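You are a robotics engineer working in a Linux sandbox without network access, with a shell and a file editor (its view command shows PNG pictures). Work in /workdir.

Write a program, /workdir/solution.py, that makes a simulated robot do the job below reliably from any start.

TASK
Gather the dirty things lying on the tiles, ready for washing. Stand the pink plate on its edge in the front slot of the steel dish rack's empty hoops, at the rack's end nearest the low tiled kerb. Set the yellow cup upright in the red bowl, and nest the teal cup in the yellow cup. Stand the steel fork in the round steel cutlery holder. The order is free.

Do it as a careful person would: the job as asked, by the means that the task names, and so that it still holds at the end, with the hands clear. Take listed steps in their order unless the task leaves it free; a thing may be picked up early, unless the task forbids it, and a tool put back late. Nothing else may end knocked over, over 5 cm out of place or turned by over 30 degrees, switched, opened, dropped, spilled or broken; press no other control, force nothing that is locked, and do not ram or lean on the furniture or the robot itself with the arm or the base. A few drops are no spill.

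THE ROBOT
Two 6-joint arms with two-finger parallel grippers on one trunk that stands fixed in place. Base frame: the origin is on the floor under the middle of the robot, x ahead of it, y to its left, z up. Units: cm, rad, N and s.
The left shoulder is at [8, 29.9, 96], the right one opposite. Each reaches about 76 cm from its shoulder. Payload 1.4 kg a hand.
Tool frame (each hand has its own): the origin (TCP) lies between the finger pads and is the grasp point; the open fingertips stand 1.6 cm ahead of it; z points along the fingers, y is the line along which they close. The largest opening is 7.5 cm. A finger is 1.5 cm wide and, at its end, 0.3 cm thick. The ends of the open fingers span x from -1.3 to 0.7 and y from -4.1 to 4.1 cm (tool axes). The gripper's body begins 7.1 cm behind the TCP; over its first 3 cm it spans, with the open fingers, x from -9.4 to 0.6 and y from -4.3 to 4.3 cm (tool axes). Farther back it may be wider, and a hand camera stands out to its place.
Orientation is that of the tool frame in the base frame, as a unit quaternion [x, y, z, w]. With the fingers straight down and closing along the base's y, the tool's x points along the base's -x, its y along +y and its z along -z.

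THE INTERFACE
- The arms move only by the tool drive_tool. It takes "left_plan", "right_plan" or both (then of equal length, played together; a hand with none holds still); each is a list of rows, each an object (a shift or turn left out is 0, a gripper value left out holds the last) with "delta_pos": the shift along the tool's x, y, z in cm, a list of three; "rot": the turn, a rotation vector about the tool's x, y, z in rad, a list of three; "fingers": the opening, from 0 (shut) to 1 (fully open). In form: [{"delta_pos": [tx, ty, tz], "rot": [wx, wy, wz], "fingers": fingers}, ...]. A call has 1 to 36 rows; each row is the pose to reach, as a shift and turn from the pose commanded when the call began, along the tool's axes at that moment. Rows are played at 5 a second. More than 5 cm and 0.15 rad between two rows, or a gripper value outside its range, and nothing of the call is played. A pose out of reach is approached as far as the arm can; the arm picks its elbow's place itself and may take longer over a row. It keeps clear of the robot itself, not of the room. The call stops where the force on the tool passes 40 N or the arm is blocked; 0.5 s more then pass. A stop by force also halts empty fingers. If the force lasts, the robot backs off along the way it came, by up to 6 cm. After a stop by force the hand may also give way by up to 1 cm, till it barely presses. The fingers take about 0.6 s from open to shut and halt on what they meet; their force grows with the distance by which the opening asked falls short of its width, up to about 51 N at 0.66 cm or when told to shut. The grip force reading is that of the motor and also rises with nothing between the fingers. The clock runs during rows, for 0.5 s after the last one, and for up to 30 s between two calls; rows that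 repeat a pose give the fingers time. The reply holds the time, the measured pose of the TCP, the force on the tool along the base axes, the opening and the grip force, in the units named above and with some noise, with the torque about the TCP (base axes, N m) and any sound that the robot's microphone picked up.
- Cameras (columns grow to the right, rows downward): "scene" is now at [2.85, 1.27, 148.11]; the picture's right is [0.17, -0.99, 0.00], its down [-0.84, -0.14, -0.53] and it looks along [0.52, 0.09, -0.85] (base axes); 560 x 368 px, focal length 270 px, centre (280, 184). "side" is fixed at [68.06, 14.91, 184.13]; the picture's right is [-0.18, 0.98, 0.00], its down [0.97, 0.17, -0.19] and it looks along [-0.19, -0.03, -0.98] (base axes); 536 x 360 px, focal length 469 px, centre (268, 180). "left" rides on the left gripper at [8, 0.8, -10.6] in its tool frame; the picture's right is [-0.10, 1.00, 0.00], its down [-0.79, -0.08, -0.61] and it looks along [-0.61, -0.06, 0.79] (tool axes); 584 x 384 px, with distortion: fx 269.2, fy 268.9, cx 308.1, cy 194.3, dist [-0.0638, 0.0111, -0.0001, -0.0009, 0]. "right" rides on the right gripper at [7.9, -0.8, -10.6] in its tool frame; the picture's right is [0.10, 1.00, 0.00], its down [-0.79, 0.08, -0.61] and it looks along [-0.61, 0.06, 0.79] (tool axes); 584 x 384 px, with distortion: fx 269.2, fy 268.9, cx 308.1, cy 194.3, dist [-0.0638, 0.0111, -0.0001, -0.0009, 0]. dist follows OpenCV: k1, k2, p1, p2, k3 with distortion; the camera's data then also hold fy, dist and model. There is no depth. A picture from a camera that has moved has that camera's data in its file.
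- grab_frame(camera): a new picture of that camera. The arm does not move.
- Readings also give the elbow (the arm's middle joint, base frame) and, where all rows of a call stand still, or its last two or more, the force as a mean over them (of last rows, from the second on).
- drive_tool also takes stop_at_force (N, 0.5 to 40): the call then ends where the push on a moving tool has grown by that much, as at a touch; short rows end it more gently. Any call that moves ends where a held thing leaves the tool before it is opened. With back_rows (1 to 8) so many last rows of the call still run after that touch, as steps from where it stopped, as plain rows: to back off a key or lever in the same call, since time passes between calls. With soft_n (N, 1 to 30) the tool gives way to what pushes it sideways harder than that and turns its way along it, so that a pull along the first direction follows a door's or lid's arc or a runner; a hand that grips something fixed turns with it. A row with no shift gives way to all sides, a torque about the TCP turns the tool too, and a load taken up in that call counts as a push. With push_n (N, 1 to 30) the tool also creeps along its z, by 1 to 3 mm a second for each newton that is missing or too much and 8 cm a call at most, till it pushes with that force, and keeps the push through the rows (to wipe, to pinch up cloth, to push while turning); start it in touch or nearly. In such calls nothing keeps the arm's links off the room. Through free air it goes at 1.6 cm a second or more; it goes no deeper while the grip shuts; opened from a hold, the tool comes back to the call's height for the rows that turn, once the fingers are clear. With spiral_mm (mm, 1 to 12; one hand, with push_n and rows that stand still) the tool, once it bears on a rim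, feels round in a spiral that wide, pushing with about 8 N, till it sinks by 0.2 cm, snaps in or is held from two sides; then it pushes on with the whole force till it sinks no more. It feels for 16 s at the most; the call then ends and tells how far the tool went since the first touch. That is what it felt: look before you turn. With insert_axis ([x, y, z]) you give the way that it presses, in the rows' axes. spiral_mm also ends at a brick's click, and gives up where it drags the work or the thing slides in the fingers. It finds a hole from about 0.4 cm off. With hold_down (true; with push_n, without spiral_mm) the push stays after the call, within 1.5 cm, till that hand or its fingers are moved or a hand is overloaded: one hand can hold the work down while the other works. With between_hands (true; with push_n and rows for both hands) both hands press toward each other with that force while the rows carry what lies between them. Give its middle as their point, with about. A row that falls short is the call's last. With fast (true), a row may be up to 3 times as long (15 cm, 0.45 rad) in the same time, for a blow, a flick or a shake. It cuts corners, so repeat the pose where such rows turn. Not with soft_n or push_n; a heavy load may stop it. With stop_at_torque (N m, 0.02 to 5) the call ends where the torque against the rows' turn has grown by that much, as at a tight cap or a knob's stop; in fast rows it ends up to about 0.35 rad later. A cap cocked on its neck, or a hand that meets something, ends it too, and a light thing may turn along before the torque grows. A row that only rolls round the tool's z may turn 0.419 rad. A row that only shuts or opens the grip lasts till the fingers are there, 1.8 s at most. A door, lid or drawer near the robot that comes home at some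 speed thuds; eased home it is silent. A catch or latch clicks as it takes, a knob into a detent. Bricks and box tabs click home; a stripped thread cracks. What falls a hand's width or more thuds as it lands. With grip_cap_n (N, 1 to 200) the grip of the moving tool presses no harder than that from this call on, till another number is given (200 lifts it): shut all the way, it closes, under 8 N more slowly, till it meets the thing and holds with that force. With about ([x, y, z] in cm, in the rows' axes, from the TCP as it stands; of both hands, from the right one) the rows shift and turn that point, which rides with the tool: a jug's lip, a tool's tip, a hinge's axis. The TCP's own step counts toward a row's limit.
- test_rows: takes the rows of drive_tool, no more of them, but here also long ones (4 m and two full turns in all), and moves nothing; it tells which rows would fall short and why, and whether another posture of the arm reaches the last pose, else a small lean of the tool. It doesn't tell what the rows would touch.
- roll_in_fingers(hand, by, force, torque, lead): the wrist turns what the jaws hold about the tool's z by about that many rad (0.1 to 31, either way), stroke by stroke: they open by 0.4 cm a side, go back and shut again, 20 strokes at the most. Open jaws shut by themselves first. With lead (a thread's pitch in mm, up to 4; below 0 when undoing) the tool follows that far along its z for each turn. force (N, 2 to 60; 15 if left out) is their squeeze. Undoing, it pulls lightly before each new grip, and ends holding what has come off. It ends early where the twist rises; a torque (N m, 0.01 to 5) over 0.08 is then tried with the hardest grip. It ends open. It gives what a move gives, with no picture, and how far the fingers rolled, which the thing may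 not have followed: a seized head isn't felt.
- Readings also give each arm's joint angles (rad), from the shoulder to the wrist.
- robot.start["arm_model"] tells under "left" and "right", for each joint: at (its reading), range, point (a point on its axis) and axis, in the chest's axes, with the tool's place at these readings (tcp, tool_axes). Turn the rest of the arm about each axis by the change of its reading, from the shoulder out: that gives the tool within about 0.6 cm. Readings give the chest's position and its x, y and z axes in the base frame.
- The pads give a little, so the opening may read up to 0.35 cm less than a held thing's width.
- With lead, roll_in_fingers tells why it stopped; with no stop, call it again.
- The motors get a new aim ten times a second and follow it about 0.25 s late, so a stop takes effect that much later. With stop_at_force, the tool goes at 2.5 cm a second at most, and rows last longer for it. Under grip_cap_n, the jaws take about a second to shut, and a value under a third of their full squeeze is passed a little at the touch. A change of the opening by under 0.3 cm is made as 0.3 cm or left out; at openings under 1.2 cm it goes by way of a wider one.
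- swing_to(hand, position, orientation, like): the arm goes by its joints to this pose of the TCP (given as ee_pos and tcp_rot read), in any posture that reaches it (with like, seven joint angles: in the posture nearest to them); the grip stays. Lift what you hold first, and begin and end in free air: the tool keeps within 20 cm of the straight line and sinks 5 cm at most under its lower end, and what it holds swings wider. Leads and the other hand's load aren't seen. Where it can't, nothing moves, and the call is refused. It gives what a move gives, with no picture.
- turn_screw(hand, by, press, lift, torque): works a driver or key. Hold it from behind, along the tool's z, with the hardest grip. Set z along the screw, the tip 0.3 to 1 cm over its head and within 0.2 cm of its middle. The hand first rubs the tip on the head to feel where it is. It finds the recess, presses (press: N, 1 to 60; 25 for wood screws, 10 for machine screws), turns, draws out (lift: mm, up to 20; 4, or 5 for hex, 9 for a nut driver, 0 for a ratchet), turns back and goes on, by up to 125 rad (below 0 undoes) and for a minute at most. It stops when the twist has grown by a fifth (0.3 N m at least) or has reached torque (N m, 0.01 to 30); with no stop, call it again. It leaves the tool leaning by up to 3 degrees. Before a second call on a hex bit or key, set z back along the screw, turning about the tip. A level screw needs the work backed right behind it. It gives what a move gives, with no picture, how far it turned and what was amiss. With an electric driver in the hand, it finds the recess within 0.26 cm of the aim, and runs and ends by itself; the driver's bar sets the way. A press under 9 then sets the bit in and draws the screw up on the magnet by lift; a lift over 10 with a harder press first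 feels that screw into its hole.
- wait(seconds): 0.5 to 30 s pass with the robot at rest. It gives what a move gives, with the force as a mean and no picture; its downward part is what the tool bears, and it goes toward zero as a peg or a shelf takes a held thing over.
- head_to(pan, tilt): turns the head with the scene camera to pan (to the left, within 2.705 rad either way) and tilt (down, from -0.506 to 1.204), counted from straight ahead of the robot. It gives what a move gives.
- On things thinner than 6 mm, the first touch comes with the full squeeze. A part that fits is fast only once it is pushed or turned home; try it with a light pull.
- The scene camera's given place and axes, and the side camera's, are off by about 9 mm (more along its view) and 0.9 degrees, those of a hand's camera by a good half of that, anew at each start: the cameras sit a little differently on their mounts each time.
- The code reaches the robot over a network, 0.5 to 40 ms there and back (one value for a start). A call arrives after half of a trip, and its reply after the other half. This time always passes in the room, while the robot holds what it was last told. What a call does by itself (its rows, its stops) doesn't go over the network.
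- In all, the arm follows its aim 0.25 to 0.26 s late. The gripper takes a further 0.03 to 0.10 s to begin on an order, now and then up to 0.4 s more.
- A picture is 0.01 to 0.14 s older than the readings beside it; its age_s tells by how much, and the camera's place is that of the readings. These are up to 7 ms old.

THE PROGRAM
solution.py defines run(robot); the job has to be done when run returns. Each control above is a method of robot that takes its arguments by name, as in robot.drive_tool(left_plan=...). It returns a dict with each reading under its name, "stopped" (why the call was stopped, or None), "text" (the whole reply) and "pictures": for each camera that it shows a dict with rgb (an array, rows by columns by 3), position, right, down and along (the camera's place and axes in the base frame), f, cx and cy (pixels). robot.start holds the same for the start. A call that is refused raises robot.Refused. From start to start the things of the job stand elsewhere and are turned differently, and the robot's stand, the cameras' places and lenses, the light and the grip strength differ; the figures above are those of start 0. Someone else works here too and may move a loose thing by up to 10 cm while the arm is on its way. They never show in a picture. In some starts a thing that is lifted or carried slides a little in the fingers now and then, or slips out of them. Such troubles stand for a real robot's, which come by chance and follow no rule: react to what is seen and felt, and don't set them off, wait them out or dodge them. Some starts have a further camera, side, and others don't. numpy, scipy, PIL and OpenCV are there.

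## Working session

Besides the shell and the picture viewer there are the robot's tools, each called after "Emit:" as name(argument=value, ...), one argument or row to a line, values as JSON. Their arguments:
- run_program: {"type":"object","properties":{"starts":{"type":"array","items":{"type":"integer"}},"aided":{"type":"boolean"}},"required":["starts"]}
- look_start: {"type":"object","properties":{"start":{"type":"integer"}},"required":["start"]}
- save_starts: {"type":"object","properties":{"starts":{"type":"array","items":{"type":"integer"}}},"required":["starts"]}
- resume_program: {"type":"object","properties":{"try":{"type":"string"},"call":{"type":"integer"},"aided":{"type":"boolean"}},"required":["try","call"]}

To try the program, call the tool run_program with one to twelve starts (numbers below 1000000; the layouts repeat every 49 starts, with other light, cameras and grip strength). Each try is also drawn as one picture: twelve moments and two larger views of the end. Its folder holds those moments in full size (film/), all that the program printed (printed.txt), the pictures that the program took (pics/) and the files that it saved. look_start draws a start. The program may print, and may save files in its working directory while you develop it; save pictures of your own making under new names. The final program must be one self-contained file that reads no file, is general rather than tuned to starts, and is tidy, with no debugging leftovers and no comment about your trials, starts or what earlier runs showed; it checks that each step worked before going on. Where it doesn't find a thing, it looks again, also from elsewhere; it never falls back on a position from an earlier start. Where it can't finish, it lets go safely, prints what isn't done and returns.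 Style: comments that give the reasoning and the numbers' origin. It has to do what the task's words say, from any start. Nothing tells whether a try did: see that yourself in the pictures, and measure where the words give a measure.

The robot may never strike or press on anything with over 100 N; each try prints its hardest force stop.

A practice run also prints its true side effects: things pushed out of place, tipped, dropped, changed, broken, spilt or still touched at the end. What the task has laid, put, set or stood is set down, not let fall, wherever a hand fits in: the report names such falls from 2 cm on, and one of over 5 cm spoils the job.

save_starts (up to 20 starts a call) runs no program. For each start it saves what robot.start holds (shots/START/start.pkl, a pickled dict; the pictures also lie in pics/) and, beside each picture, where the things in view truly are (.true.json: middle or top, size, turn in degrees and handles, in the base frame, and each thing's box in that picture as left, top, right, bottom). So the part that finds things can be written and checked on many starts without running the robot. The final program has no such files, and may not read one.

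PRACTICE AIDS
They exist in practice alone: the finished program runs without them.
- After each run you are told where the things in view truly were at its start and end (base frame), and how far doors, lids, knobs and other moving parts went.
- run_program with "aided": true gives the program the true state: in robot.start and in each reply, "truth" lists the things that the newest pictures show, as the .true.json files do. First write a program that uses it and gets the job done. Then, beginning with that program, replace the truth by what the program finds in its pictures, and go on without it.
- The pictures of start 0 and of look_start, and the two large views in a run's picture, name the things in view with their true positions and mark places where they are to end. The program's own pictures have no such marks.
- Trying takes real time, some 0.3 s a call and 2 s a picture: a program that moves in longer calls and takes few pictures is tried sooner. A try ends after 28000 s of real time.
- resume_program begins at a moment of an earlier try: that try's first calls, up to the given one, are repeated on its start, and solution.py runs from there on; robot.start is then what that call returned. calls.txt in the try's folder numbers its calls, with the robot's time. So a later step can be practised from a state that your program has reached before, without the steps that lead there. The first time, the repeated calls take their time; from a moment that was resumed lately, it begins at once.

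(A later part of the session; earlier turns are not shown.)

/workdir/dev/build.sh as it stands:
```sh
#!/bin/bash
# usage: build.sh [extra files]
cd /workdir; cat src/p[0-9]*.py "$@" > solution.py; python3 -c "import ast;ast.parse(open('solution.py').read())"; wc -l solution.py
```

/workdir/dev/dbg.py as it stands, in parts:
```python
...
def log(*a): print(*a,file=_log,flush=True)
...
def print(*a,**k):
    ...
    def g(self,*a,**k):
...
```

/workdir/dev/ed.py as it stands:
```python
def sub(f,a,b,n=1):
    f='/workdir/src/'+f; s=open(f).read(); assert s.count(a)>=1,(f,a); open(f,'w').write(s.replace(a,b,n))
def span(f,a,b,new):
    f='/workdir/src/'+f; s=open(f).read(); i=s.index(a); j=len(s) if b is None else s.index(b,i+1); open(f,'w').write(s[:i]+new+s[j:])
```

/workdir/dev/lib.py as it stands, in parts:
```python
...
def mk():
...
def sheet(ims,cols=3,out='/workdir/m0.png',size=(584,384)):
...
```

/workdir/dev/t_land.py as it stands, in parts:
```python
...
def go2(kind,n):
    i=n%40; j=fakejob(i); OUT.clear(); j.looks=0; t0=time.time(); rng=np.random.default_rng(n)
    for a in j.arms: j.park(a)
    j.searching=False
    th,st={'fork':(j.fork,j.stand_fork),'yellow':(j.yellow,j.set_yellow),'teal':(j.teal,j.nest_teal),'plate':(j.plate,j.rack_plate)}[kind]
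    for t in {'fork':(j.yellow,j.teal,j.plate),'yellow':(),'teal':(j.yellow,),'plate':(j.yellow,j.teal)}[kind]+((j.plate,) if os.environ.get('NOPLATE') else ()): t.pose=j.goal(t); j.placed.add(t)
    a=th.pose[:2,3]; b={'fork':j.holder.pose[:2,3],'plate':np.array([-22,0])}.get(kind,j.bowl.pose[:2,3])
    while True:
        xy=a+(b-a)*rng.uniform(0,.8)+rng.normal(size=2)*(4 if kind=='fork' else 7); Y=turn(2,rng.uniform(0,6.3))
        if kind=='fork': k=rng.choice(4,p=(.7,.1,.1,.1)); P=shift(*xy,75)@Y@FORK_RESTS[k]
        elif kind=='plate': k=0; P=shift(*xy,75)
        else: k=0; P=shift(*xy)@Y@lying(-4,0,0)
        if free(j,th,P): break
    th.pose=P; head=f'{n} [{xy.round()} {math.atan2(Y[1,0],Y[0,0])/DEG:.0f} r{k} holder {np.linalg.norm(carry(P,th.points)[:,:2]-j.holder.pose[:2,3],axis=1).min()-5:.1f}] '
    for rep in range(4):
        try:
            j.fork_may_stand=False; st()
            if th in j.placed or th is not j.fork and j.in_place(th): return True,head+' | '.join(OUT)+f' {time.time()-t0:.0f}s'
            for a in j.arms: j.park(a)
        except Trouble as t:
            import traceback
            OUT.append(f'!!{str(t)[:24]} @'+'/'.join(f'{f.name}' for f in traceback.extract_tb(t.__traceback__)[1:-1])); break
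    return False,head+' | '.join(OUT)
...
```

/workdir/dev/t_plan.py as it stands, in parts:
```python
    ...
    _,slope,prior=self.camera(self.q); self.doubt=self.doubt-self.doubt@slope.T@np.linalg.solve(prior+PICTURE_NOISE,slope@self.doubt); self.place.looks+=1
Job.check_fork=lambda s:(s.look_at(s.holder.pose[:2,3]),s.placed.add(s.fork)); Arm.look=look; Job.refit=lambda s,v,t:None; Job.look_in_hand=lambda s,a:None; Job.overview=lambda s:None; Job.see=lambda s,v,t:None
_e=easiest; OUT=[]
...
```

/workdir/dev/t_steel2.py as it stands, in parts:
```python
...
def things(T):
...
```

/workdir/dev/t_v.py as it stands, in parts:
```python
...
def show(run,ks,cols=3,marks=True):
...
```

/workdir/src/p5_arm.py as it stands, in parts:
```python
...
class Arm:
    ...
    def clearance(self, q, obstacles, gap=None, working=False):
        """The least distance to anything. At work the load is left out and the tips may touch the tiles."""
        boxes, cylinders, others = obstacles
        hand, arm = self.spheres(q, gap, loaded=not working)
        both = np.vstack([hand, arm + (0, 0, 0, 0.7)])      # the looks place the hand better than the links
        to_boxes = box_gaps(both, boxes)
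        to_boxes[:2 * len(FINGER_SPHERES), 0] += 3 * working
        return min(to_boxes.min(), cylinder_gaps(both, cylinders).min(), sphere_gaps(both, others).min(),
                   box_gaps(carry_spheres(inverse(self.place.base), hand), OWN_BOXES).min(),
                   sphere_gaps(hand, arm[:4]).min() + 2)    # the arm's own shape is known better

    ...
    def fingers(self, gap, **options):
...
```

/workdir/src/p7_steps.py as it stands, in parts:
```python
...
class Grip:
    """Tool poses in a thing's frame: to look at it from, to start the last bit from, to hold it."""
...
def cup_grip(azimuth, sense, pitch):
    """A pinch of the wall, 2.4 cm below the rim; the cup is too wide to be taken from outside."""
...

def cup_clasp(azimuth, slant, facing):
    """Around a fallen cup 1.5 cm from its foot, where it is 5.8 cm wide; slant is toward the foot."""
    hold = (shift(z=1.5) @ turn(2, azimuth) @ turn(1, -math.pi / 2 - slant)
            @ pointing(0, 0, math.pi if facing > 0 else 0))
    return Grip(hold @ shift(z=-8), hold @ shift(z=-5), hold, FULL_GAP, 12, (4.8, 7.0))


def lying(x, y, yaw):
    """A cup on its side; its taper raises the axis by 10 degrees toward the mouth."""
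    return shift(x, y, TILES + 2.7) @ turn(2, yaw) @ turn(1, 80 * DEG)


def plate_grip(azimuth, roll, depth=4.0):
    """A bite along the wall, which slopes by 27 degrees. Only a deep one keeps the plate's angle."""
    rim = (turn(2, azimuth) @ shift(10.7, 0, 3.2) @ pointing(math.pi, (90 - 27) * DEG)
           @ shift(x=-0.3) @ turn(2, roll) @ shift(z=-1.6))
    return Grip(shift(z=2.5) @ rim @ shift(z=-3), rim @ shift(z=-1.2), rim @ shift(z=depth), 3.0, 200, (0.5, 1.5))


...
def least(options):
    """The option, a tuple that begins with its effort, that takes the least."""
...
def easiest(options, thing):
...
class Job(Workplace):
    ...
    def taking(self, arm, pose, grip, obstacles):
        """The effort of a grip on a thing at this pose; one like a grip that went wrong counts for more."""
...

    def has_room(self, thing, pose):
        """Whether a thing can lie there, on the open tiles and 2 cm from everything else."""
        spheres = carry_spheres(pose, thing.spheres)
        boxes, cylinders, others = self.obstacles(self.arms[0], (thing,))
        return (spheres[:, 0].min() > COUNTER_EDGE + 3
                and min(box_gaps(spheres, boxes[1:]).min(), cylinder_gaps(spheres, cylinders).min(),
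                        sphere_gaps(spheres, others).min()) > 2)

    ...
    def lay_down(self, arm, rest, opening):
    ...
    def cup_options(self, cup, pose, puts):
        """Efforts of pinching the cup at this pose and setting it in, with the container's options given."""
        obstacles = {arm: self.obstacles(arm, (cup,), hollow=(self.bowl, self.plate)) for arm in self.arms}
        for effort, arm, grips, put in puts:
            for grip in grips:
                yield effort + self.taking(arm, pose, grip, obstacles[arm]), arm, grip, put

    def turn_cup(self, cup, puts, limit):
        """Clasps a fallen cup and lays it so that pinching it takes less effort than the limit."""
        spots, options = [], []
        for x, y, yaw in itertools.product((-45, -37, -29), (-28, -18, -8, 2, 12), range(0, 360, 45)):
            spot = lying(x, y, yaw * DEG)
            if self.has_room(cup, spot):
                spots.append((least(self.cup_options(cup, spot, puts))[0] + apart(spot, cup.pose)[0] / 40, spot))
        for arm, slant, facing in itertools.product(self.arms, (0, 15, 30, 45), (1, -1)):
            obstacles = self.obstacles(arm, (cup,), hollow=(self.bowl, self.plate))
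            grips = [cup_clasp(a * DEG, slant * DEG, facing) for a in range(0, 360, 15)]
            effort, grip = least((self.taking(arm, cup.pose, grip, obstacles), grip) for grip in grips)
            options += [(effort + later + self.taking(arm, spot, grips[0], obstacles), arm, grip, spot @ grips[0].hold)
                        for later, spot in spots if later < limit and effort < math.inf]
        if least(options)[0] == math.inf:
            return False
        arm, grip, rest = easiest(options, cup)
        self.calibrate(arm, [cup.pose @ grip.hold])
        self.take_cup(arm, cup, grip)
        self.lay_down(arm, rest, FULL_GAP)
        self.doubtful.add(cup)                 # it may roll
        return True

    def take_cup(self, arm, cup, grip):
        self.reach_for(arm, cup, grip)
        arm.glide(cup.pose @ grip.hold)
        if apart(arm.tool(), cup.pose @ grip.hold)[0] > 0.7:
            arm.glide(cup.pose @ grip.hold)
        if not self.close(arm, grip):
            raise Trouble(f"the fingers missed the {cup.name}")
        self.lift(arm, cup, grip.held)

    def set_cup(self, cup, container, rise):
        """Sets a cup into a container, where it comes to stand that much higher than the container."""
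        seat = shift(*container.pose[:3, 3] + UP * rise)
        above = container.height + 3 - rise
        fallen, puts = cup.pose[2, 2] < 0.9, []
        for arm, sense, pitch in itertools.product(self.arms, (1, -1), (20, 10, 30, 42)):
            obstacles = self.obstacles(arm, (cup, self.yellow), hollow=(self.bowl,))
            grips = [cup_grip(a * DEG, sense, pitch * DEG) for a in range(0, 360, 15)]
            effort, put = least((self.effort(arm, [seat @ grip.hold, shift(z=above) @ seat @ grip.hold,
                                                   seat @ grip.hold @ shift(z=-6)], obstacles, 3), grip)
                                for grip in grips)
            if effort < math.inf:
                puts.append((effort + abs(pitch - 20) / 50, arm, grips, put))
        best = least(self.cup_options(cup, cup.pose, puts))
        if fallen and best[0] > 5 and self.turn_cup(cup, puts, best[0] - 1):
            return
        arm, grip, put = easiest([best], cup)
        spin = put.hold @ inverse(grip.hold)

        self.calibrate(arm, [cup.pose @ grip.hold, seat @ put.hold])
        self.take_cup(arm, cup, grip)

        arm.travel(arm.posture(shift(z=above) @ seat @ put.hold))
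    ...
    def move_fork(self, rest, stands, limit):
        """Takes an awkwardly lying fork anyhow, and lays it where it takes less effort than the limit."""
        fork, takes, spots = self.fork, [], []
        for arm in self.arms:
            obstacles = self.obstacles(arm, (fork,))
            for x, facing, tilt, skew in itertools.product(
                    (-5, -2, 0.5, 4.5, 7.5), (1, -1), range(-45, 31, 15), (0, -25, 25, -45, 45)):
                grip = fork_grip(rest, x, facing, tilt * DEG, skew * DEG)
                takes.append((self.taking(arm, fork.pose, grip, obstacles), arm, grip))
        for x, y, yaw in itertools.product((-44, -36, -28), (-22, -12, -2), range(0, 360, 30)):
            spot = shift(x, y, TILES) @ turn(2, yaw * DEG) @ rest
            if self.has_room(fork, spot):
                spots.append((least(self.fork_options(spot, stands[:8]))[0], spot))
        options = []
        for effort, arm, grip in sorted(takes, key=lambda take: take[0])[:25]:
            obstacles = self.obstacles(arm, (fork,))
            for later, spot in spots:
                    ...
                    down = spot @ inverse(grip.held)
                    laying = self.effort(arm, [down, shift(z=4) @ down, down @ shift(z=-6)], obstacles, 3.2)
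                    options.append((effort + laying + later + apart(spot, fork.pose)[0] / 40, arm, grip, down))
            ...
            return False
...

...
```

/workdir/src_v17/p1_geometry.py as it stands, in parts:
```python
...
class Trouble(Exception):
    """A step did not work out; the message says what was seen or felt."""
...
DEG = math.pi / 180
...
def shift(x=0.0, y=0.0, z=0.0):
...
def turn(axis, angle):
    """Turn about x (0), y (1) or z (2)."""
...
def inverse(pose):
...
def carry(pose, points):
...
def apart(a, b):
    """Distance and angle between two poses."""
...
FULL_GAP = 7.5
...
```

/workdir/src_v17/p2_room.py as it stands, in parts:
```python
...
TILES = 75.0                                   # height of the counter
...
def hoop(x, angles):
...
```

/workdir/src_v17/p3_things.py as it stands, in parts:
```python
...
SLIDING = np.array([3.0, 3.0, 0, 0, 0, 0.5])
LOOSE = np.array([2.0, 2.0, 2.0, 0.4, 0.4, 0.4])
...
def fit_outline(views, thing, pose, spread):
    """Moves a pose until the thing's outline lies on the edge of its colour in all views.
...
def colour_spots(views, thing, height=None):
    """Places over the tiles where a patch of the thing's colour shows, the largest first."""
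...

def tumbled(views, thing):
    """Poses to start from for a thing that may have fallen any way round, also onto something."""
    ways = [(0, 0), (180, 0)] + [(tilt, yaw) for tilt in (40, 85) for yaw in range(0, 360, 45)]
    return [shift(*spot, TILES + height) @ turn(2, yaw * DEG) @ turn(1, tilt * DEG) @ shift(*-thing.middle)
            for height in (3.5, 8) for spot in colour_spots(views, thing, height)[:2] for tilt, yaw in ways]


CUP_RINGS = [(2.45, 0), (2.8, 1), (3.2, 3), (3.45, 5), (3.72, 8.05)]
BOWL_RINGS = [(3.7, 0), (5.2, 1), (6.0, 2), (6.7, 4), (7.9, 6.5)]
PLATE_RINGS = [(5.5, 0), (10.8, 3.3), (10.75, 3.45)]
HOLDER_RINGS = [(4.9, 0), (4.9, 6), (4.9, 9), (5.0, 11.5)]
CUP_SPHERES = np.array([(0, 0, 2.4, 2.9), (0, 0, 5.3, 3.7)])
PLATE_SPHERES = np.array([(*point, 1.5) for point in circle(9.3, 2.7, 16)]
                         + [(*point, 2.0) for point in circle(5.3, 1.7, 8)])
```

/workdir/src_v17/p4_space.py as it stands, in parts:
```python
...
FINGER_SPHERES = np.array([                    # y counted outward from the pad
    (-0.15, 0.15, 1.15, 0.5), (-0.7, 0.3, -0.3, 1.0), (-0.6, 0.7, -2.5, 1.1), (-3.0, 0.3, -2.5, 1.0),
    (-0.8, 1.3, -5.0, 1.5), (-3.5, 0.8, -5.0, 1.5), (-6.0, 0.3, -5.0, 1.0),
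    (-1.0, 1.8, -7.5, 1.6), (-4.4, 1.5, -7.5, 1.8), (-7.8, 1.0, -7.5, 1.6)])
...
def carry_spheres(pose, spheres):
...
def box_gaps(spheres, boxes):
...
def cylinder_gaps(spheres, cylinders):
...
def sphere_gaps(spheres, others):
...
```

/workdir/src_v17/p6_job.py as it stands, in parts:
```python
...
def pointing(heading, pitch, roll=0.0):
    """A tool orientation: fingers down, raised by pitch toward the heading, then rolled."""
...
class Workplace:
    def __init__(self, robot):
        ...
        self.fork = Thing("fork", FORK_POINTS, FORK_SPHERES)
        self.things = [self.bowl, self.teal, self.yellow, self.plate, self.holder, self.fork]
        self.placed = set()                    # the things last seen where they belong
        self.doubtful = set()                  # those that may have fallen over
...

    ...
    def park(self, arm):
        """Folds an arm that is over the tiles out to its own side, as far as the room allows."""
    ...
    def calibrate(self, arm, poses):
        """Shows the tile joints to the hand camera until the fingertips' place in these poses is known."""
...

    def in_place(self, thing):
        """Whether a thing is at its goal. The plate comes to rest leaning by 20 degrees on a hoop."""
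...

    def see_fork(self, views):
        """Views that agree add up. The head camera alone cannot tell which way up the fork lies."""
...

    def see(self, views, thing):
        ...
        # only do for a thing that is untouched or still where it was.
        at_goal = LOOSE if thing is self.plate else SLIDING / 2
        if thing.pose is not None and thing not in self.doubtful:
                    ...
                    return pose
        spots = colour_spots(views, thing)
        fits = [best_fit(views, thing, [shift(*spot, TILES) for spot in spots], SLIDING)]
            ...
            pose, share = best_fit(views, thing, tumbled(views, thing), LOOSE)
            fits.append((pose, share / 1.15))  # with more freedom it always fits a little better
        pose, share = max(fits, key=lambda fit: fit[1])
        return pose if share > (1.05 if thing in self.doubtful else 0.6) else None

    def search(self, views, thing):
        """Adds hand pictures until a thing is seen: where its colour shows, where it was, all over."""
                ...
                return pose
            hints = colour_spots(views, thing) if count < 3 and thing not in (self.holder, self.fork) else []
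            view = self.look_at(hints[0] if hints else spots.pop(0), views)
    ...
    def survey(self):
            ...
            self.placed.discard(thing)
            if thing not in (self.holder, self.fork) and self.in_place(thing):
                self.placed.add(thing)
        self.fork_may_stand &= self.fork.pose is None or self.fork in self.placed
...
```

```bash
cd /workdir/dev && python3 - <<'E'
from ed import *
span('p3_things.py','def tumbled(','CUP_RINGS =','''def tumbled(views, thing):
    """Poses to start from for a thing that may have fallen any way round, also onto something."""
    ways = [(0, 0), (180, 0)] + [(tilt, yaw) for tilt in (40, 85) for yaw in range(0, 360, 45)]
    return [shift(*spot, TILES + height) @ turn(2, yaw * DEG) @ turn(1, tilt * DEG) @ shift(*-thing.middle)
            for height in (3.5, 8) for spot in colour_spots(views, thing, height)[:2] for tilt, yaw in ways]


def on_tiles(thing, spot, yaw, tilt):
    """A round thing that touches the tiles, its middle over the spot and its axis tilted toward yaw."""
    turned = turn(2, yaw) @ turn(1, tilt) @ shift(*-thing.middle)
    return shift(*spot, TILES - carry(turned, thing.points)[:, 2].min()) @ turned


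def settled(thing, pose):
    """The pose nearest to this one in which the thing stands, lies or stands upside down on the tiles."""
    tilt = min((0, LYING, math.pi), key=lambda tilt: abs(math.cos(tilt) - pose[2, 2]))
    return on_tiles(thing, carry(pose, thing.middle)[:2], math.atan2(pose[1, 2], pose[0, 2]), tilt)


LYING = 80 * DEG                               # a lying cup's taper raises its axis by 10 degrees
''')
span('p6_job.py','        at_goal = LOOSE','        spots = colour_spots','''        at_goal, was_there = LOOSE if thing is self.plate else SLIDING / 2, self.in_place(thing)
        if thing.pose is not None and thing not in self.doubtful:
            start, spread = (goal, at_goal) if was_there else (thing.pose, SLIDING / 2)
            for view in views:
                pose, share = fit_outline([view], thing, start, spread)
                if share > 0.5 and self.in_place(thing, pose) == was_there:
                    return pose
''')
sub('p6_job.py','''            fits.append((pose, share / 1.15))  # with more freedom it always fits a little better
''','''            if pose is not None:               # with more freedom it always fits a little better
                fits += [(pose, share / 1.15), fit_outline(views, thing, settled(thing, pose), SLIDING)]
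''')
span('p6_job.py','    def in_place(','    def see_fork','''    def in_place(self, thing, pose):
        """Whether this pose is the thing's goal. The plate may lean by 20 degrees on a hoop."""
        goal = self.goal(thing)
        if goal is None or pose is None:
            return False
        off = np.abs(carry(pose, thing.middle) - carry(goal, thing.middle))
        tilt = math.acos(min(1, pose[:3, 2] @ goal[:3, 2]))
        return np.all(off < (2.8, 2.8, 2.2)) and tilt < (32 if thing is self.plate else 14) * DEG

''')
sub('p6_job.py','SLIDING / 2, self.in_place(thing)','SLIDING / 2, self.in_place(thing, thing.pose)')
sub('p6_job.py','and self.in_place(thing):\n                self.placed','and self.in_place(thing, thing.pose):\n                self.placed')
span('p7_steps.py','def cup_clasp(','def plate_grip(','''def cup_clasp(azimuth, slant, facing):
    """Around a fallen cup 2.2 cm from its foot, where it is 6 cm wide.

    The hand slants toward the foot, and with facing above 0 its camera is on the mouth's side.
    """
    hold = (shift(z=2.2) @ turn(2, azimuth) @ turn(1, -math.pi / 2 - slant)
            @ pointing(0, 0, math.pi if facing > 0 else 0))
    return Grip(hold @ shift(z=-8), hold @ shift(z=-5), hold, FULL_GAP, 12, (4.8, 7.0))


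''')
E
sed -i 's/j.in_place(th)/j.in_place(th,th.pose)/' t_plan.py t_land.py
grep -n "TRUE yellow\|TRUE teal\|     yellow\|     teal\|PRINT\|>turn_cup\|fingers 0" ../runs/013_start1/log.txt | cut -c1-150 | head -50
```

```text
5:      TRUE yellow cup [-29.24 -20.22  79.  ] tilt 0 yaw -78 [75.0, 83.0] 
6:      TRUE teal cup [-39.14 -14.04  79.  ] tilt 0 yaw 0 [75.0, 83.0] 
11:     teal cup ([-38.0, -14.2, 75.0], -3, 0) 
12:     yellow cup ([-28.1, -20.2, 75.0], -8, 0) 
18:      TRUE teal cup [-38.57 -13.29  79.  ] tilt 0 yaw 0 [75.0, 83.0] 
22:      TRUE teal cup [-34.17  -7.75  79.  ] tilt 0 yaw -2 [75.0, 83.0] 
40:   t=38.6 fingers 0 -> 0.41 23.9 [-28.67 -16.66  82.74] F [-1.1 -0.8  1.3]  
46:      TRUE yellow cup [-23.28 -25.66  78.4 ] tilt 80 yaw 138 [72.7, 84.2]   IN HAND est-true [-4.79 15.69  8.89] est tilt 4
48:PRINT yellow cup: dropped on purpose
56:      TRUE yellow cup [-22.8 -25.9  78.4] tilt 80 yaw 136 [72.7, 84.2] 
57:      TRUE teal cup [-34.82  -7.09  79.  ] tilt 0 yaw 3 [75.0, 83.0] 
67:     teal cup ([-33.7, -7.1, 75.0], 0, 0) 
68:     yellow cup ([-19.4, -22.5, 78.0], -155, 79) 
74:>turn_cup yellow cup  
91:   t=105.8 fingers 0 -> 6.1 11.0 [-20.  -23.4  78.8] F [-1.6  2.4  1.7]  
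106:      TRUE yellow cup [-44.37  -3.85  78.4 ] tilt 82 yaw 40 [72.7, 84.0] 
113:     teal cup ([-33.6, -7.2, 75.0], 2, 0) 
114:     yellow cup ([-45.5, -0.5, 78.7], -136, 86) 
120:>turn_cup yellow cup  
128:   t=153.1 fingers 0 -> 6.34 14.7 [-45.11  -1.44  78.54] F [-0.4 -0.6  1.7]  
142:      TRUE yellow cup [-49.18  -2.53  78.4 ] tilt 80 yaw 56 [73.9, 83.0] 
149:     teal cup ([-33.7, -7.1, 75.0], 2, 0) 
150:     yellow cup ([-47.4, 1.1, 78.1], -127, 76) 
```

```bash
cd /workdir/dev && python3 - <<'E'
from ed import *
sub('p5_arm.py','''        to_boxes[:2 * len(FINGER_SPHERES), 0] += 3 * working
''','''        fingers_to_tiles = to_boxes[:2 * len(FINGER_SPHERES), 0]
        fingers_to_tiles[fingers_to_tiles > -0.3] += 3 * working
''')
span('p7_steps.py','    def turn_cup(','    def take_cup(','''    def turn_cup(self, cup, puts, limit):
        """Clasps a fallen cup and stands or lays it so that pinching it takes less effort than the limit.

        Let go 10 degrees short of upright, it rights itself: it would only tip over beyond 33.
        """
        spots, options = [], []
        for *spot, tilt, yaw in itertools.product(
                (-45, -37, -29), (-28, -18, -8, 2, 12), (10 * DEG, LYING), range(0, 360, 45)):
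            pose = on_tiles(cup, spot, yaw * DEG, tilt)
            if self.has_room(cup, pose):
                later = least(self.cup_options(cup, settled(cup, pose), puts[:6]))[0]
                spots.append((later + 2 * (tilt == LYING) + apart(pose, cup.pose)[0] / 40, pose))
        for arm, slant, facing in itertools.product(self.arms, (-55, -45, -35, -15, 0, 15, 30, 45, 60), (1, -1)):
            if slant < 0 and facing < 0:
                continue                       # the jaws' slide would meet the cup's rim
            obstacles = self.obstacles(arm, (cup,), hollow=(self.bowl, self.plate))
            grips = [cup_clasp(a * DEG, slant * DEG, facing) for a in range(0, 360, 15)]
            effort, grip = least((self.taking(arm, cup.pose, grip, obstacles), grip) for grip in grips)
            for later, pose in spots:
                if later < limit and effort < math.inf:
                    down = pose @ grips[0].hold
                    laying = self.effort(arm, [down, shift(z=4) @ down, down @ shift(z=-6)], obstacles, FULL_GAP)
                    options.append((effort + laying + later, arm, grip, down))
        if least(options)[0] == math.inf:
            return False
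        arm, grip, down = easiest(options, cup)
        self.calibrate(arm, [cup.pose @ grip.hold])
        self.take_cup(arm, cup, grip)
        self.lay_down(arm, down, FULL_GAP)
        self.doubtful.add(cup)                 # it may roll
        return True

''')
sub('p7_steps.py','''        best = least(self.cup_options(cup, cup.pose, puts))
        if fallen and best[0] > 5 and''','''        puts.sort(key=lambda put: put[0])
        best = least(self.cup_options(cup, cup.pose, puts))
        if fallen and best[0] > 4 and''')
E
python3 - <<'E'
s=open('t_land.py').read()
s=s.replace("else: k=0; P=shift(*xy)@Y@lying(-4,0,0)","""elif os.environ.get('BOWL'):
            k=rng.uniform(45,85); P=on_tiles(th,j.bowl.pose[:2,3],math.atan2(Y[1,0],Y[0,0]),k*DEG); P=shift(*Y[:2,0]*rng.uniform(0,1),1)@P
            while np.any((lambda p:np.linalg.norm(p[:,:2],axis=1)+.3>np.interp(p[:,2],[0,1,2,4,6.5,6.6],[3.7,5.2,6,6.7,7.9,99]))(carry(inverse(j.bowl.pose)@P,th.points))): P=shift(z=.1)@P
            k=f'{k:.0f} z{carry(P,th.middle)[2]:.1f}'; xy=P[:2,3]; break
        else: k=int(rng.random()<.15); P=on_tiles(th,xy,math.atan2(Y[1,0],Y[0,0]),(LYING,math.pi)[k])""")
s=s.replace("            for a in j.arms: j.park(a)\n        except","            for a in j.arms: j.park(a)\n            if 'cup' in th.name: th.pose=settled(th,th.pose); OUT.append(f'tilt {math.acos(th.pose[2,2])/DEG:.0f}')\n        except")
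open('t_land.py','w').write(s)
E
ALL=1 OMP_NUM_THREADS=1 timeout 560 python3 t_land.py yellow 40 2>&1 | cut -c1-170
```

```text
7 of 40 direct 7
0 [[-16. -17.] -126 r0 holder 8.7] !!no arm can take the yell @set_yellow/set_cup/e
1 [[-39.  -5.] -162 r1 holder 20.2] !!no arm can take the yell @set_yellow/set_cup/e
2 [[-39.  -4.] -118 r0 holder 23.4] yell r 2.2 2s
3 [[-47.  -8.] -150 r1 holder 16.3] !!no arm can take the yell @set_yellow/set_cup/e
4 [[-36.  -8.] -45 r0 holder 8.1] !!no arm can take the yell @set_yellow/set_cup/e
5 [[-47. -11.] -8 r0 holder 11.7] !!no arm can take the yell @set_yellow/set_cup/e
6 [[-23. -22.] 135 r0 holder 8.3] yell r 2.6 2s
7 [[-28.  -8.] 161 r0 holder 9.0] turn_cup r 13.6 | !!the fingers missed the y @set_yellow/set_cup/turn_cup
8 [[-41. -19.] -75 r0 holder 2.5] !!no arm can take the yell @set_yellow/set_cup/e
9 [[-29. -19.] -4 r0 holder 5.7] !!no arm can take the yell @set_yellow/set_cup/e
10 [[-41.  -1.] 158 r0 holder 16.6] !!no arm can take the yell @set_yellow/set_cup/e
11 [[-22. -16.] 46 r0 holder 4.4] !!no arm can take the yell @set_yellow/set_cup/e
12 [[-44. -18.] -166 r0 holder 5.7] yell l 1.8 2s
13 [[-33. -10.] 158 r0 holder 15.0] !!no arm can take the yell @set_yellow/set_cup/e
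14 [[-51. -12.] -50 r0 holder 13.8] turn_cup r 5.6 | !!the fingers missed the y @set_yellow/set_cup/turn_cup
15 [[-42.   1.] 128 r0 holder 19.1] turn_cup l 7.2 | !!the fingers missed the y @set_yellow/set_cup/turn_cup
16 [[-21. -16.] 67 r0 holder 3.9] turn_cup l 7.6 | !!the fingers missed the y @set_yellow/set_cup/turn_cup
17 [[-42.  -3.] 133 r0 holder 20.6] !!no arm can take the yell @set_yellow/set_cup/e
18 [[-23. -17.] -134 r0 holder 0.7] !!no arm can take the yell @set_yellow/set_cup/e
19 [[-46. -16.] -127 r0 holder 11.1] !!no arm can take the yell @set_yellow/set_cup/e
20 [[-28. -11.] -138 r0 holder 3.8] turn_cup l 8.7 | !!the fingers missed the y @set_yellow/set_cup/turn_cup
21 [[-31. -12.] 32 r0 holder 7.4] !!no arm can take the yell @set_yellow/set_cup/e
22 [[-47. -15.] 133 r0 holder 11.0] !!no arm can take the yell @set_yellow/set_cup/e
23 [[-37.  -8.] 164 r0 holder 14.4] yell r 13.6 9s
24 [[-32. -13.] -177 r0 holder 9.4] !!no arm can take the yell @set_yellow/set_cup/e
25 [[-33. -12.] 133 r1 holder 2.5] !!no arm can take the yell @set_yellow/set_cup/e
26 [[-27. -15.] -24 r0 holder 4.5] !!no arm can take the yell @set_yellow/set_cup/e
27 [[-42. -18.] -33 r0 holder 3.6] turn_cup r 12.1 | !!the fingers missed the y @set_yellow/set_cup/turn_cup
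28 [[-42.  -4.] 12 r1 holder 15.3] !!no arm can take the yell @set_yellow/set_cup/e
29 [[-30. -11.] 96 r1 holder 5.2] !!no arm can take the yell @set_yellow/set_cup/e
30 [[-24. -18.] -146 r0 holder 3.8] turn_cup l 9.9 | !!the fingers missed the y @set_yellow/set_cup/turn_cup
31 [[-20. -11.] -7 r0 holder 16.9] turn_cup r 14.3 | !!the fingers missed the y @set_yellow/set_cup/turn_cup
32 [[-22. -11.] 117 r0 holder 7.3] yell l 4.0 2s
33 [[-43.  -7.] 89 r0 holder 17.0] turn_cup l 12.0 | !!the fingers missed the y @set_yellow/set_cup/turn_cup
34 [[-42.   1.] 140 r0 holder 28.5] turn_cup r 8.9 | !!the fingers missed the y @set_yellow/set_cup/turn_cup
35 [[-31.  -8.] 37 r0 holder 11.9] !!no arm can take the yell @set_yellow/set_cup/e
36 [[-30. -12.] 146 r0 holder 9.5] yell l 5.0 5s
37 [[-39.  -6.] -2 r0 holder 10.1] turn_cup l 7.0 | !!the fingers missed the y @set_yellow/set_cup/turn_cup
38 [[-39.  -3.] -149 r0 holder 17.1] !!no arm can take the yell @set_yellow/set_cup/e
39 [[-38.  15.] -21 r0 holder 34.4] yell r 9.8 4s
```

```bash
cd /workdir/dev && for r in 2 7; do ls -la ../runs/013_start$r/views.pkl; grep -B12 "PRINT teal cup: the yellow" ../runs/013_start$r/log.txt | grep -v "^!" | cut -c1-170; done
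```

```text
-rw-r--r-- 1 agent agent 17166266 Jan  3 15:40 ../runs/013_start2/views.pkl
   t=213.4 right 1 rows at [-38.66 -24.87  82.66] err [-0.42 -0.11 -0.32] 1.6 deg F [-4.7  0.8 -1.1] gap 3.96 0.0 slack 0.47  
   t=216.6 fingers 0 -> 0.48 28.7 [-38.46 -24.87  82.89] F [ 2.3  1.1 -0.2]  
>lift right teal cup 
   t=218.2 right 5 rows at [-38.54 -24.95  87.39] err [-0.08 -0.08 -0.49] 0.2 deg F [ 0.3 -0.9 -2.8] gap 0.48 28.3 slack 0.47  
   t=223.6 right 23 rows at [-47.48  12.56  95.01] err [ 0.35 -0.27  0.76] 1.2 deg F [-0.2 -0.3 -0.5] gap 0.48 28.3 slack 0.66  
>look_in_hand right
      TRUE teal cup [-49.44  11.94  91.3 ] tilt 4 yaw -82 [86.9, 95.6]   IN HAND est-true [-1.49  0.64  0.47] est tilt 1
  look 22 right sd 0.14
     held [4.36 3.34 5.8 ] [-0.58  0.01 -0.81] [-0.21  0.96  0.16]
>refit  yellow cup
PRINT teal cup: the yellow cup is not where it was
-rw-r--r-- 1 agent agent 14575787 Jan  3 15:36 ../runs/013_start7/views.pkl
   t=122.7 right 3 rows at [-45.85 -30.84  80.37] err [-0.02  0.05  0.1 ] 0.3 deg F [-2.3 -2.2  3.9] gap 3.98 0.0 slack 0.17  
   t=125.7 fingers 0 -> 0.48 23.0 [-45.78 -30.82  80.3 ] F [-0.8  0.3 -0.3]  
>lift right teal cup 
   t=127.2 right 5 rows at [-46.22 -30.76  85.02] err [-0.44  0.07 -0.27] 1.0 deg F [-0.4  1.  -2.9] gap 0.48 22.9 slack 0.18  
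   t=135.1 right 33 rows at [-53.35   4.62  94.83] err [ 0.   -0.13  0.05] 0.1 deg F [-2.  -0.9 -1.6] gap 0.48 22.7 slack 0.79  
>look_in_hand right
      TRUE teal cup [-50.85   3.42  90.8 ] tilt 3 yaw -51 [86.6, 95.0]   IN HAND est-true [1.   1.21 0.86] est tilt 0
  look 15 right sd 0.15
     held [ 5.   -2.96  5.48] [-0.7  -0.05 -0.71] [-0.71 -0.04  0.7 ]
>refit  yellow cup
PRINT teal cup: the yellow cup is not where it was
--
   t=172.7 right 3 rows at [-43.66 -31.36  80.53] err [ 0.36 -0.17  0.41] 1.0 deg F [ 0.  -1.7  3.6] gap 3.98 0.2 slack 0.21  
   t=175.2 fingers 0 -> 0.44 27.3 [-43.79 -31.42  80.33] F [-1.   0.2  0.8]  
>lift right teal cup 
   t=176.8 right 5 rows at [-44.13 -31.32  84.94] err [-0.34  0.1  -0.39] 0.7 deg F [-1.9  0.2 -2.7] gap 0.44 27.6 slack 0.21  
   t=184.7 right 33 rows at [-53.58   4.27  94.56] err [-0.15 -0.45 -0.32] 1.0 deg F [-3.  -6.  -1.7] gap 0.44 27.6 slack 0.79  
>look_in_hand right
      TRUE teal cup [-50.93   2.91  90.1 ] tilt 5 yaw -74 [85.7, 94.6]   IN HAND est-true [0.82 1.33 1.25] est tilt 1
  look 19 right sd 0.14
     held [ 5.36 -3.14  5.6 ] [-0.71 -0.03 -0.7 ] [-0.49 -0.7   0.52]
>refit  yellow cup
PRINT teal cup: the yellow cup is not where it was
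```

```bash
cd /workdir/dev && cat > t_b.py <<'E'
from t_v import *
import t_v
ims=[]; t_v.sheet=lambda I,c:ims.extend(I)
show('013_start2',[22]); show('013_start7',[15]); 
import re
for r in ('017_start20','017_start14'):
    L=open(f'../runs/{r}/log.txt').read(); L=L[L.index('>nest_teal'):]; k=int(re.search(r'look (\d+)',L[L.index('>look_in_hand'):])[1]); show(r,[k])
sheet(ims,2)
E
python3 t_b.py
```

```text
(no output)
```

View /workdir/m0.png

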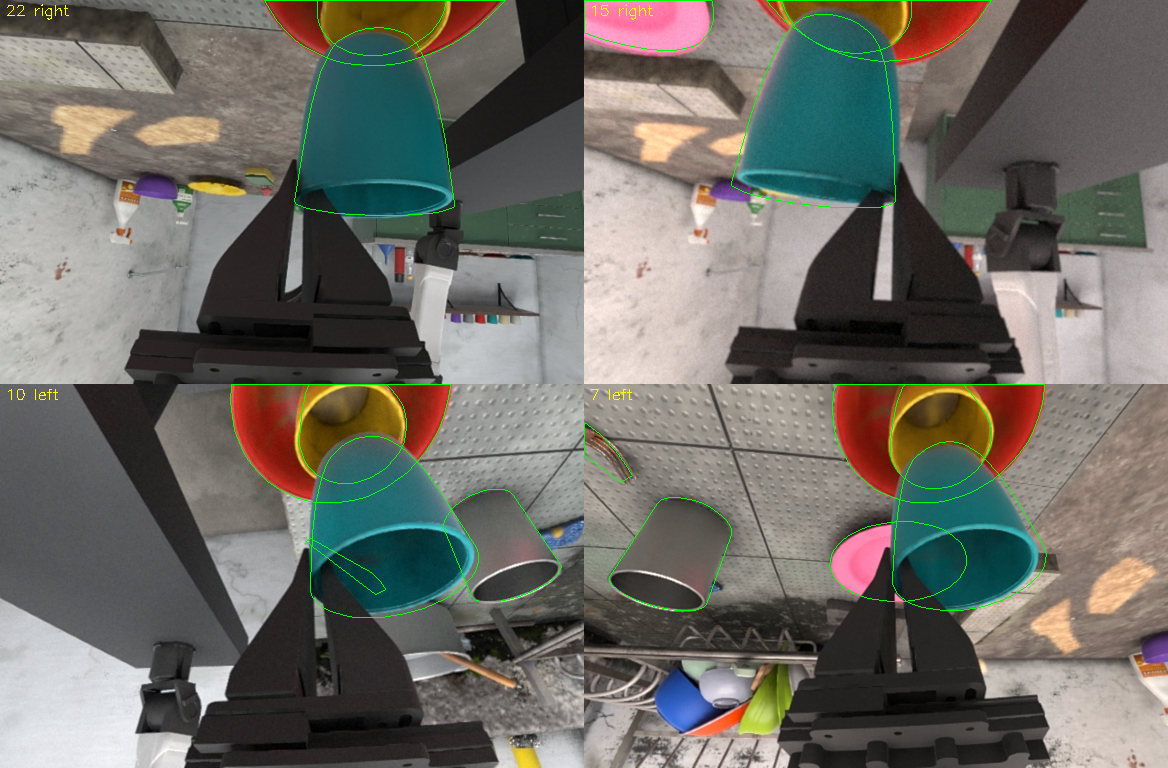

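```bash
cd /workdir/dev && python3 - <<'E'
from ed import *
span('p7_steps.py','    def turn_cup(','    def take_cup(','''    def cup_spots(self, cup, puts, limit, obstacles):
        """Poses in which a cup can be left on the tiles, each with the effort that then remains.

        Let go 15 degrees short of upright, it rights itself: it would only tip over beyond 33.
        """
        raising = [cup_clasp(0, -50 * DEG, 1)] + [cup_grip(a * 90 * DEG, a, 42 * DEG) for a in (1, -1)]
        for spot in [carry(cup.pose, cup.middle)[:2], *itertools.product(range(-50, -25, 6), range(-36, 19, 6))]:
            standing = on_tiles(cup, spot, 0, 0)
            later = least(self.cup_options(cup, standing, puts))[0] if self.has_room(cup, standing) else math.inf
            for tilt, yaw in itertools.product((0, 15 * DEG, LYING), range(0, 360, 45)):
                pose = on_tiles(cup, spot, yaw * DEG, tilt)
                if later < limit and self.has_room(cup, pose):
                    more = tilt if tilt < LYING else 2 + min(
                        self.taking(arm, pose, grip, obstacles[arm]) for arm in self.arms for grip in raising)
                    yield later + more + apart(pose, cup.pose)[0] / 40, pose

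    def move_cup(self, cup, puts, limit):
        """Stands a fallen or hemmed-in cup where it takes less effort than the limit, or lays it better."""
        obstacles = {arm: self.obstacles(arm, (cup,), hollow=self.things[:4]) for arm in self.arms}
        azimuths = np.arange(0, 360, 15) * DEG
        kinds = [[cup_grip(a, sense, pitch * DEG) for a in azimuths] for sense in (1, -1) for pitch in (10, 30, 42)]
        # Slanted toward the mouth, the jaws' slide would meet the rim unless it is on the foot's side.
        kinds += [[cup_clasp(a, slant * DEG, facing) for a in azimuths] for facing in (1, -1)
                  for slant in (-55, -45, -35, -15, 0, 15, 30, 45, 60) if slant >= 0 or facing > 0]
        takes = [least((self.taking(arm, cup.pose, grip, obstacles[arm]), arm, grip, grips[0]) for grip in grips)
                 for arm in self.arms for grips in kinds]
        best = (math.inf,)
        for (effort, arm, grip, put), (later, pose) in itertools.product(
                takes, self.cup_spots(cup, puts, limit, obstacles)):
            if effort + later < best[0]:
                down = pose @ put.hold
                laying = self.laying(arm, down, obstacles[arm], grip.opening)
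                best = least([best, (effort + laying + later, arm, grip, down)])
        if best[0] == math.inf:
            return False
        arm, grip, down = easiest([best], cup)
        self.calibrate(arm, [cup.pose @ grip.hold])
        self.take_cup(arm, cup, grip)
        self.lay_down(arm, down, grip.opening)
        self.doubtful.add(cup)                 # it may roll
        return True

''')
sub('p7_steps.py','''    def has_room(''','''    def laying(self, arm, down, obstacles, gap):
        """The effort of coming down to a tool pose and drawing back from it."""
        return self.effort(arm, [down, shift(z=4) @ down, down @ shift(z=-6)], obstacles, gap)

    def has_room(''')
sub('p7_steps.py','''laying = self.effort(arm, [down, shift(z=4) @ down, down @ shift(z=-6)], obstacles, 3.2)''','''laying = self.laying(arm, down, obstacles, 3.2)''')
span('p7_steps.py','        fallen, puts = cup.pose','            obstacles = self.obstacles(arm, (cup, self.yellow)','''        puts = []
        # A hand that slants by more than 20 degrees loses a cup below it from its camera's sight.
        pitches = (20, 10, 30) if container is self.bowl else (20, 10)
        for arm, sense, pitch in itertools.product(self.arms, (1, -1), pitches):
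''')
span('p7_steps.py','        puts.sort(key','            return\n        arm, grip, put','''        best = least(self.cup_options(cup, cup.pose, puts))
        if best[0] > 4.5 and self.move_cup(cup, puts, best[0] - 1.5):
''')
E
python3 - <<'E'
s=open('t_plan.py').read()
s=s.replace("Job.see=lambda s,v,t:None","Job.see=lambda s,v,t:None; Job.close=lambda s,a,g:(a.fingers(g.widths[0]),True)[1]")
open('t_plan.py','w').write(s)
E
cat > t_a.py <<'E'
from lib import *
P=on_tiles(mk()['yellow'],(0,0),0,LYING)
for a in (1,-1):
  for s in (1,-1): print(a,s,(P@cup_grip(a*90*DEG,s,42*DEG).hold)[:3,2:].T)
E
python3 t_a.py;  ALL=1 OMP_NUM_THREADS=1 timeout 560 python3 t_land.py yellow 24 2>&1 | cut -c1-170
```

```text
1 1 [[-0.85  0.    0.53]
 [ 3.13  3.5  78.88]]
1 -1 [[-0.62 -0.   -0.79]
 [ 3.13  3.5  78.88]]
-1 1 [[-0.62  0.   -0.79]
 [ 3.13 -3.5  78.88]]
-1 -1 [[-0.85 -0.    0.53]
 [ 3.13 -3.5  78.88]]
15 of 24 direct 3
0 [[-16. -17.] -126 r0 holder 8.7] !!no arm can take the yell @set_yellow/set_cup/e
1 [[-39.  -5.] -162 r1 holder 20.2] !!no arm can take the yell @set_yellow/set_cup/e
2 [[-39.  -4.] -118 r0 holder 23.4] yell r 2.2 2s
3 [[-47.  -8.] -150 r1 holder 16.3] !!no arm can take the yell @set_yellow/set_cup/e
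4 [[-36.  -8.] -45 r0 holder 8.1] move_cup r 8.5 | tilt 80 | yell l 2.1 7s
5 [[-47. -11.] -8 r0 holder 11.7] move_cup l 7.9 | tilt 80 | move_cup l 4.1 | tilt 0 | yell l 1.5 8s
6 [[-23. -22.] 135 r0 holder 8.3] yell r 3.2 2s
7 [[-28.  -8.] 161 r0 holder 9.0] move_cup r 8.2 | tilt 80 | move_cup r 3.4 | tilt 0 | yell r 1.5 15s
8 [[-41. -19.] -75 r0 holder 2.5] move_cup r 5.3 | tilt 0 | yell r 1.6 8s
9 [[-29. -19.] -4 r0 holder 5.7] !!no arm can take the yell @set_yellow/set_cup/e
10 [[-41.  -1.] 158 r0 holder 16.6] !!no arm can take the yell @set_yellow/set_cup/e
11 [[-22. -16.] 46 r0 holder 4.4] !!no arm can take the yell @set_yellow/set_cup/e
12 [[-44. -18.] -166 r0 holder 5.7] yell l 1.8 2s
13 [[-33. -10.] 158 r0 holder 15.0] move_cup r 9.1 | tilt 0 | yell r 2.2 3s
14 [[-51. -12.] -50 r0 holder 13.8] move_cup r 4.5 | tilt 0 | yell l 1.5 7s
15 [[-42.   1.] 128 r0 holder 19.1] move_cup l 5.0 | tilt 0 | yell l 1.5 9s
16 [[-21. -16.] 67 r0 holder 3.9] move_cup l 7.5 | tilt 0 | yell l 1.5 8s
17 [[-42.  -3.] 133 r0 holder 20.6] move_cup l 4.4 | tilt 0 | yell l 1.5 4s
18 [[-23. -17.] -134 r0 holder 0.7] !!no arm can take the yell @set_yellow/set_cup/e
19 [[-46. -16.] -127 r0 holder 11.1] !!no arm can take the yell @set_yellow/set_cup/e
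20 [[-28. -11.] -138 r0 holder 3.8] move_cup l 9.0 | tilt 80 | yell l 1.9 8s
21 [[-31. -12.] 32 r0 holder 7.4] !!no arm can take the yell @set_yellow/set_cup/e
22 [[-47. -15.] 133 r0 holder 11.0] move_cup l 6.5 | tilt 0 | yell l 1.5 6s
23 [[-37.  -8.] 164 r0 holder 14.4] move_cup r 14.3 | tilt 0 | yell l 1.5 5s
```

```bash
cd /workdir/dev && python3 - <<'E'
from ed import *
sub('p7_steps.py','''        raising = [cup_clasp(0, -50 * DEG, 1)] + [cup_grip(a * 90 * DEG, a, 42 * DEG) for a in (1, -1)]
''','''        raising = [cup_clasp(0, -50 * DEG, 1)] + [cup_grip(math.pi, sense, 20 * DEG) for sense in (1, -1)]
''')
E
cat > t_c.py <<'E'
from t_land import *
import lib
def mc(self,cup,puts,limit):
    ob={arm: self.obstacles(arm,(cup,),hollow=self.things[:4]) for arm in self.arms}; az=np.arange(0,360,15)*DEG; out=[]
    for arm in self.arms:
        for f in (1,-1):
            for sl in (-55,-45,-35,-15,0,15,30,45,60,90):
                if sl<0 and f<0: continue
                e=min(self.taking(arm,cup.pose,cup_clasp(a,sl*DEG,f),ob[arm]) for a in az)
                if e<99: out.append(f'{arm.name[0]}{f:+d}/{sl}:{e:.1f}')
    sp=[(l,p) for l,p in self.cup_spots(cup,puts,limit,ob) if l<99]
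    b,c,o=ob[self.arms[0]]; s=carry_spheres(cup.pose,cup.spheres)
    OUT.append(' '.join(out)+f' spots up {sum(p[2,2]>.5 for l,p in sp)} lying {sum(p[2,2]<.5 for l,p in sp)} gaps {box_gaps(s,b[1:]).min():.1f} {cylinder_gaps(s,c).min():.1f} {sphere_gaps(s,o).min():.1f}'); raise Trouble('')
Job.move_cup=mc
for n in map(int,sys.argv[2:]): print(go2(sys.argv[1],n)[1][:-25])
E
OMP_NUM_THREADS=1 python3 t_c.py yellow 0 1 3 9 10 11 18 19 21
```

```text
0 [[-16. -17.] -126 r0 holder 8.7]  spots up 80 lying 10 gaps 0.3 8.7 13.4
1 [[-39.  -5.] -162 r1 holder 20.2] l+1/30:3.3 l+1/45:0.8 l+1/60:0.7 l+1/90:0.9 l-1/45:1.6 l-1/60:0.9 l-1/90:0.9 r+1/45:3.0 r+1/60:1.1 r+1/90:1.2 r-1/45:6.3 r-1/60:1.9 r-1/90:1.2 spots up 154 lying 12 gaps 23.5 20.2 2.3
3 [[-47.  -8.] -150 r1 holder 16.3] l+1/45:1.0 l+1/60:0.8 l+1/90:1.1 l-1/60:2.6 l-1/90:1.1 r+1/45:2.5 r+1/60:1.0 r+1/90:1.3 r-1/90:1.3 spots up 111 lying 5 gaps 28.7 16.3 0.7
9 [[-29. -19.] -4 r0 holder 5.7]  spots up 96 lying 15 gaps 6.6 5.4 1.9
10 [[-41.  -1.] 158 r0 holder 16.6]  spots up 93 lying 9 gaps 23.5 17.1 0.8
11 [[-22. -16.] 46 r0 holder 4.4]  spots up 112 lying 16 gaps 6.2 4.4 8.7
18 [[-23. -17.] -134 r0 holder 0.7] l-1/15:1.1 spots up 64 lying 2 gaps 6.0 0.4 8.7
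19 [[-46. -16.] -127 r0 holder 11.1]  spots up 123 lying 8 gaps 23.6 10.8 1.8
21 [[-31. -12.] 32 r0 holder 7.4]  spots up 127 lying 19 gaps 14.4 7.7 0.4
```

```bash
cd /workdir/dev && python3 - <<'E'
from ed import *
span('p7_steps.py','            for tilt, yaw in itertools.product((0, 15 * DEG, LYING)','    def move_cup','''            for tilt, yaw in itertools.product((0, 15, 80, 110), range(0, 360, 45)):
                pose = on_tiles(cup, spot, yaw * DEG, tilt * DEG)
                if later < limit and self.has_room(cup, pose):
                    rest = settled(cup, pose)
                    more = 0 if tilt < 45 else 2 + min(
                        self.taking(arm, rest, grip, obstacles[arm]) for arm in self.arms for grip in raising)
                    yield later + more + 2 * apart(pose, rest)[1] + apart(pose, cup.pose)[0] / 40, pose

''')
sub('p7_steps.py','''        Let go 15 degrees short of upright, it rights itself: it would only tip over beyond 33.
''','''        Let go at a tilt of under 33 degrees, it rights itself; from more it settles on its side.
''')
E
NOPLATE=1 OMP_NUM_THREADS=1 timeout 280 python3 t_land.py yellow 40 2>&1 | cut -c1-170;  NOPLATE=1 OMP_NUM_THREADS=1 timeout 280 python3 t_land.py teal 40 2>&1 | cut -c1-170
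```

```text
39 of 40 direct 9
21 [[-31. -12.] 32 r0 holder 7.4] !!no arm can take the yell @set_yellow/set_cup/e
40 of 40 direct 5
```

```bash
cd /workdir/dev && ALL=1 BOWL=1 NOPLATE=1 OMP_NUM_THREADS=1 timeout 500 python3 t_land.py yellow 24 2>&1 | cut -c1-150
```

```text
23 of 24 direct 8
0 [[-55.  11.] 6 r78 z79.8 holder 34.2] move_cup l 6.5 | tilt 0 | yell l 1.5 11s
1 [[-53.  14.] -18 r57 z80.2 holder 39.1] move_cup l 3.8 | tilt 0 | yell l 1.5 14s
2 [[-54.  11.] 33 r69 z79.7 holder 45.4] move_cup l 6.6 | tilt 0 | yell r 1.5 11s
3 [[-47.   5.] -150 r49 z80.5 holder 27.2] move_cup l 4.4 | tilt 0 | yell l 1.5 11s
4 [[-53.  -2.] 29 r69 z79.7 holder 23.2] move_cup l 4.8 | tilt 0 | yell l 1.5 12s
5 [[-51.   1.] 103 r47 z80.5 holder 26.7] yell l 2.2 1s
6 [[-48.   6.] 135 r84 z79.4 holder 40.6] move_cup l 6.7 | tilt 80 | yell l 2.1 14s
7 [[-52.   3.] 81 r57 z80.2 holder 28.1] yell l 2.2 1s
8 [[-52.   4.] -75 r80 z79.3 holder 24.4] move_cup r 5.3 | tilt 0 | yell r 1.6 11s
9 [[-50.  10.] -79 r74 z79.8 holder 33.4] move_cup l 7.0 | tilt 80 | move_cup l 3.6 | tilt 0 | yell l 1.5 15s
10 [[-55.  11.] 54 r66 z79.9 holder 35.8] yell l 3.2 1s
11 [[-53.   6.] 10 r51 z80.4 holder 30.3] yell l 2.8 1s
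12 [[-52.  -0.] 65 r59 z80.2 holder 25.9] yell l 2.3 2s
13 [[-50.   5.] 94 r48 z80.5 holder 36.9] yell r 2.0 1s
14 [[-54.   7.] -50 r71 z79.6 holder 25.3] move_cup r 7.8 | tilt 0 | yell l 1.5 11s
15 [[-52.  15.] 16 r68 z79.8 holder 35.5] move_cup l 5.8 | tilt 0 | yell l 1.5 12s
16 [[-48.  -1.] 126 r70 z79.7 holder 24.2] move_cup l 4.8 | tilt 0 | yell l 1.5 12s
17 [[-49.   5.] 133 r54 z80.4 holder 33.8] move_cup l 4.6 | tilt 0 | yell l 1.5 8s
18 [[-53.   4.] 30 r84 z79.4 holder 28.3] move_cup l 4.7 | tilt 0 | yell l 1.5 9s
19 [[-53.  -5.] 22 r57 z80.2 holder 20.9] yell l 2.3 1s
20 [[-48.  -6.] -171 r61 z80.1 holder 18.9] move_cup l 4.6 | tilt 0 | yell l 1.5 13s
21 [[-54.   7.] 32 r70 z80.2 holder 34.5] move_cup l 8.4 | tilt 80 | yell l 2.1 9s
22 [[-48.   6.] -124 r63 z80.2 holder 25.9] yell l 2.8 1s
23 [[-54.   8.] 41 r71 z79.7 holder 37.6] !!no arm can take the yell @set_yellow/set_cup/e
```

```bash
cd /workdir/dev && python3 - <<'E'
from ed import *
sub('p7_steps.py','hollow=(self.bowl, self.plate)) for arm in self.arms}','hollow=self.dishes) for arm in self.arms}')
sub('p7_steps.py','hollow=self.things[:4]','hollow=self.dishes')
sub('p6_job.py','''        self.things = [self.bowl, self.teal, self.yellow, self.plate, self.holder, self.fork]
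''','''        self.dishes = [self.bowl, self.teal, self.yellow, self.plate]
        self.things = [*self.dishes, self.holder, self.fork]
''')
sub('p6_job.py','if count < 3 and thing not in (self.holder, self.fork) else','if count < 3 and thing in self.dishes else')
sub('p6_job.py','if thing not in (self.holder, self.fork) and self.in_place','if thing in self.dishes and self.in_place')
E
sed -i 's/turn_cup/move_cup/' e_drop.py; cd ..; dev/build.sh dev/dbg.py dev/e_drop.py dev/c_cups.py
```

```text
1911 solution.py
```

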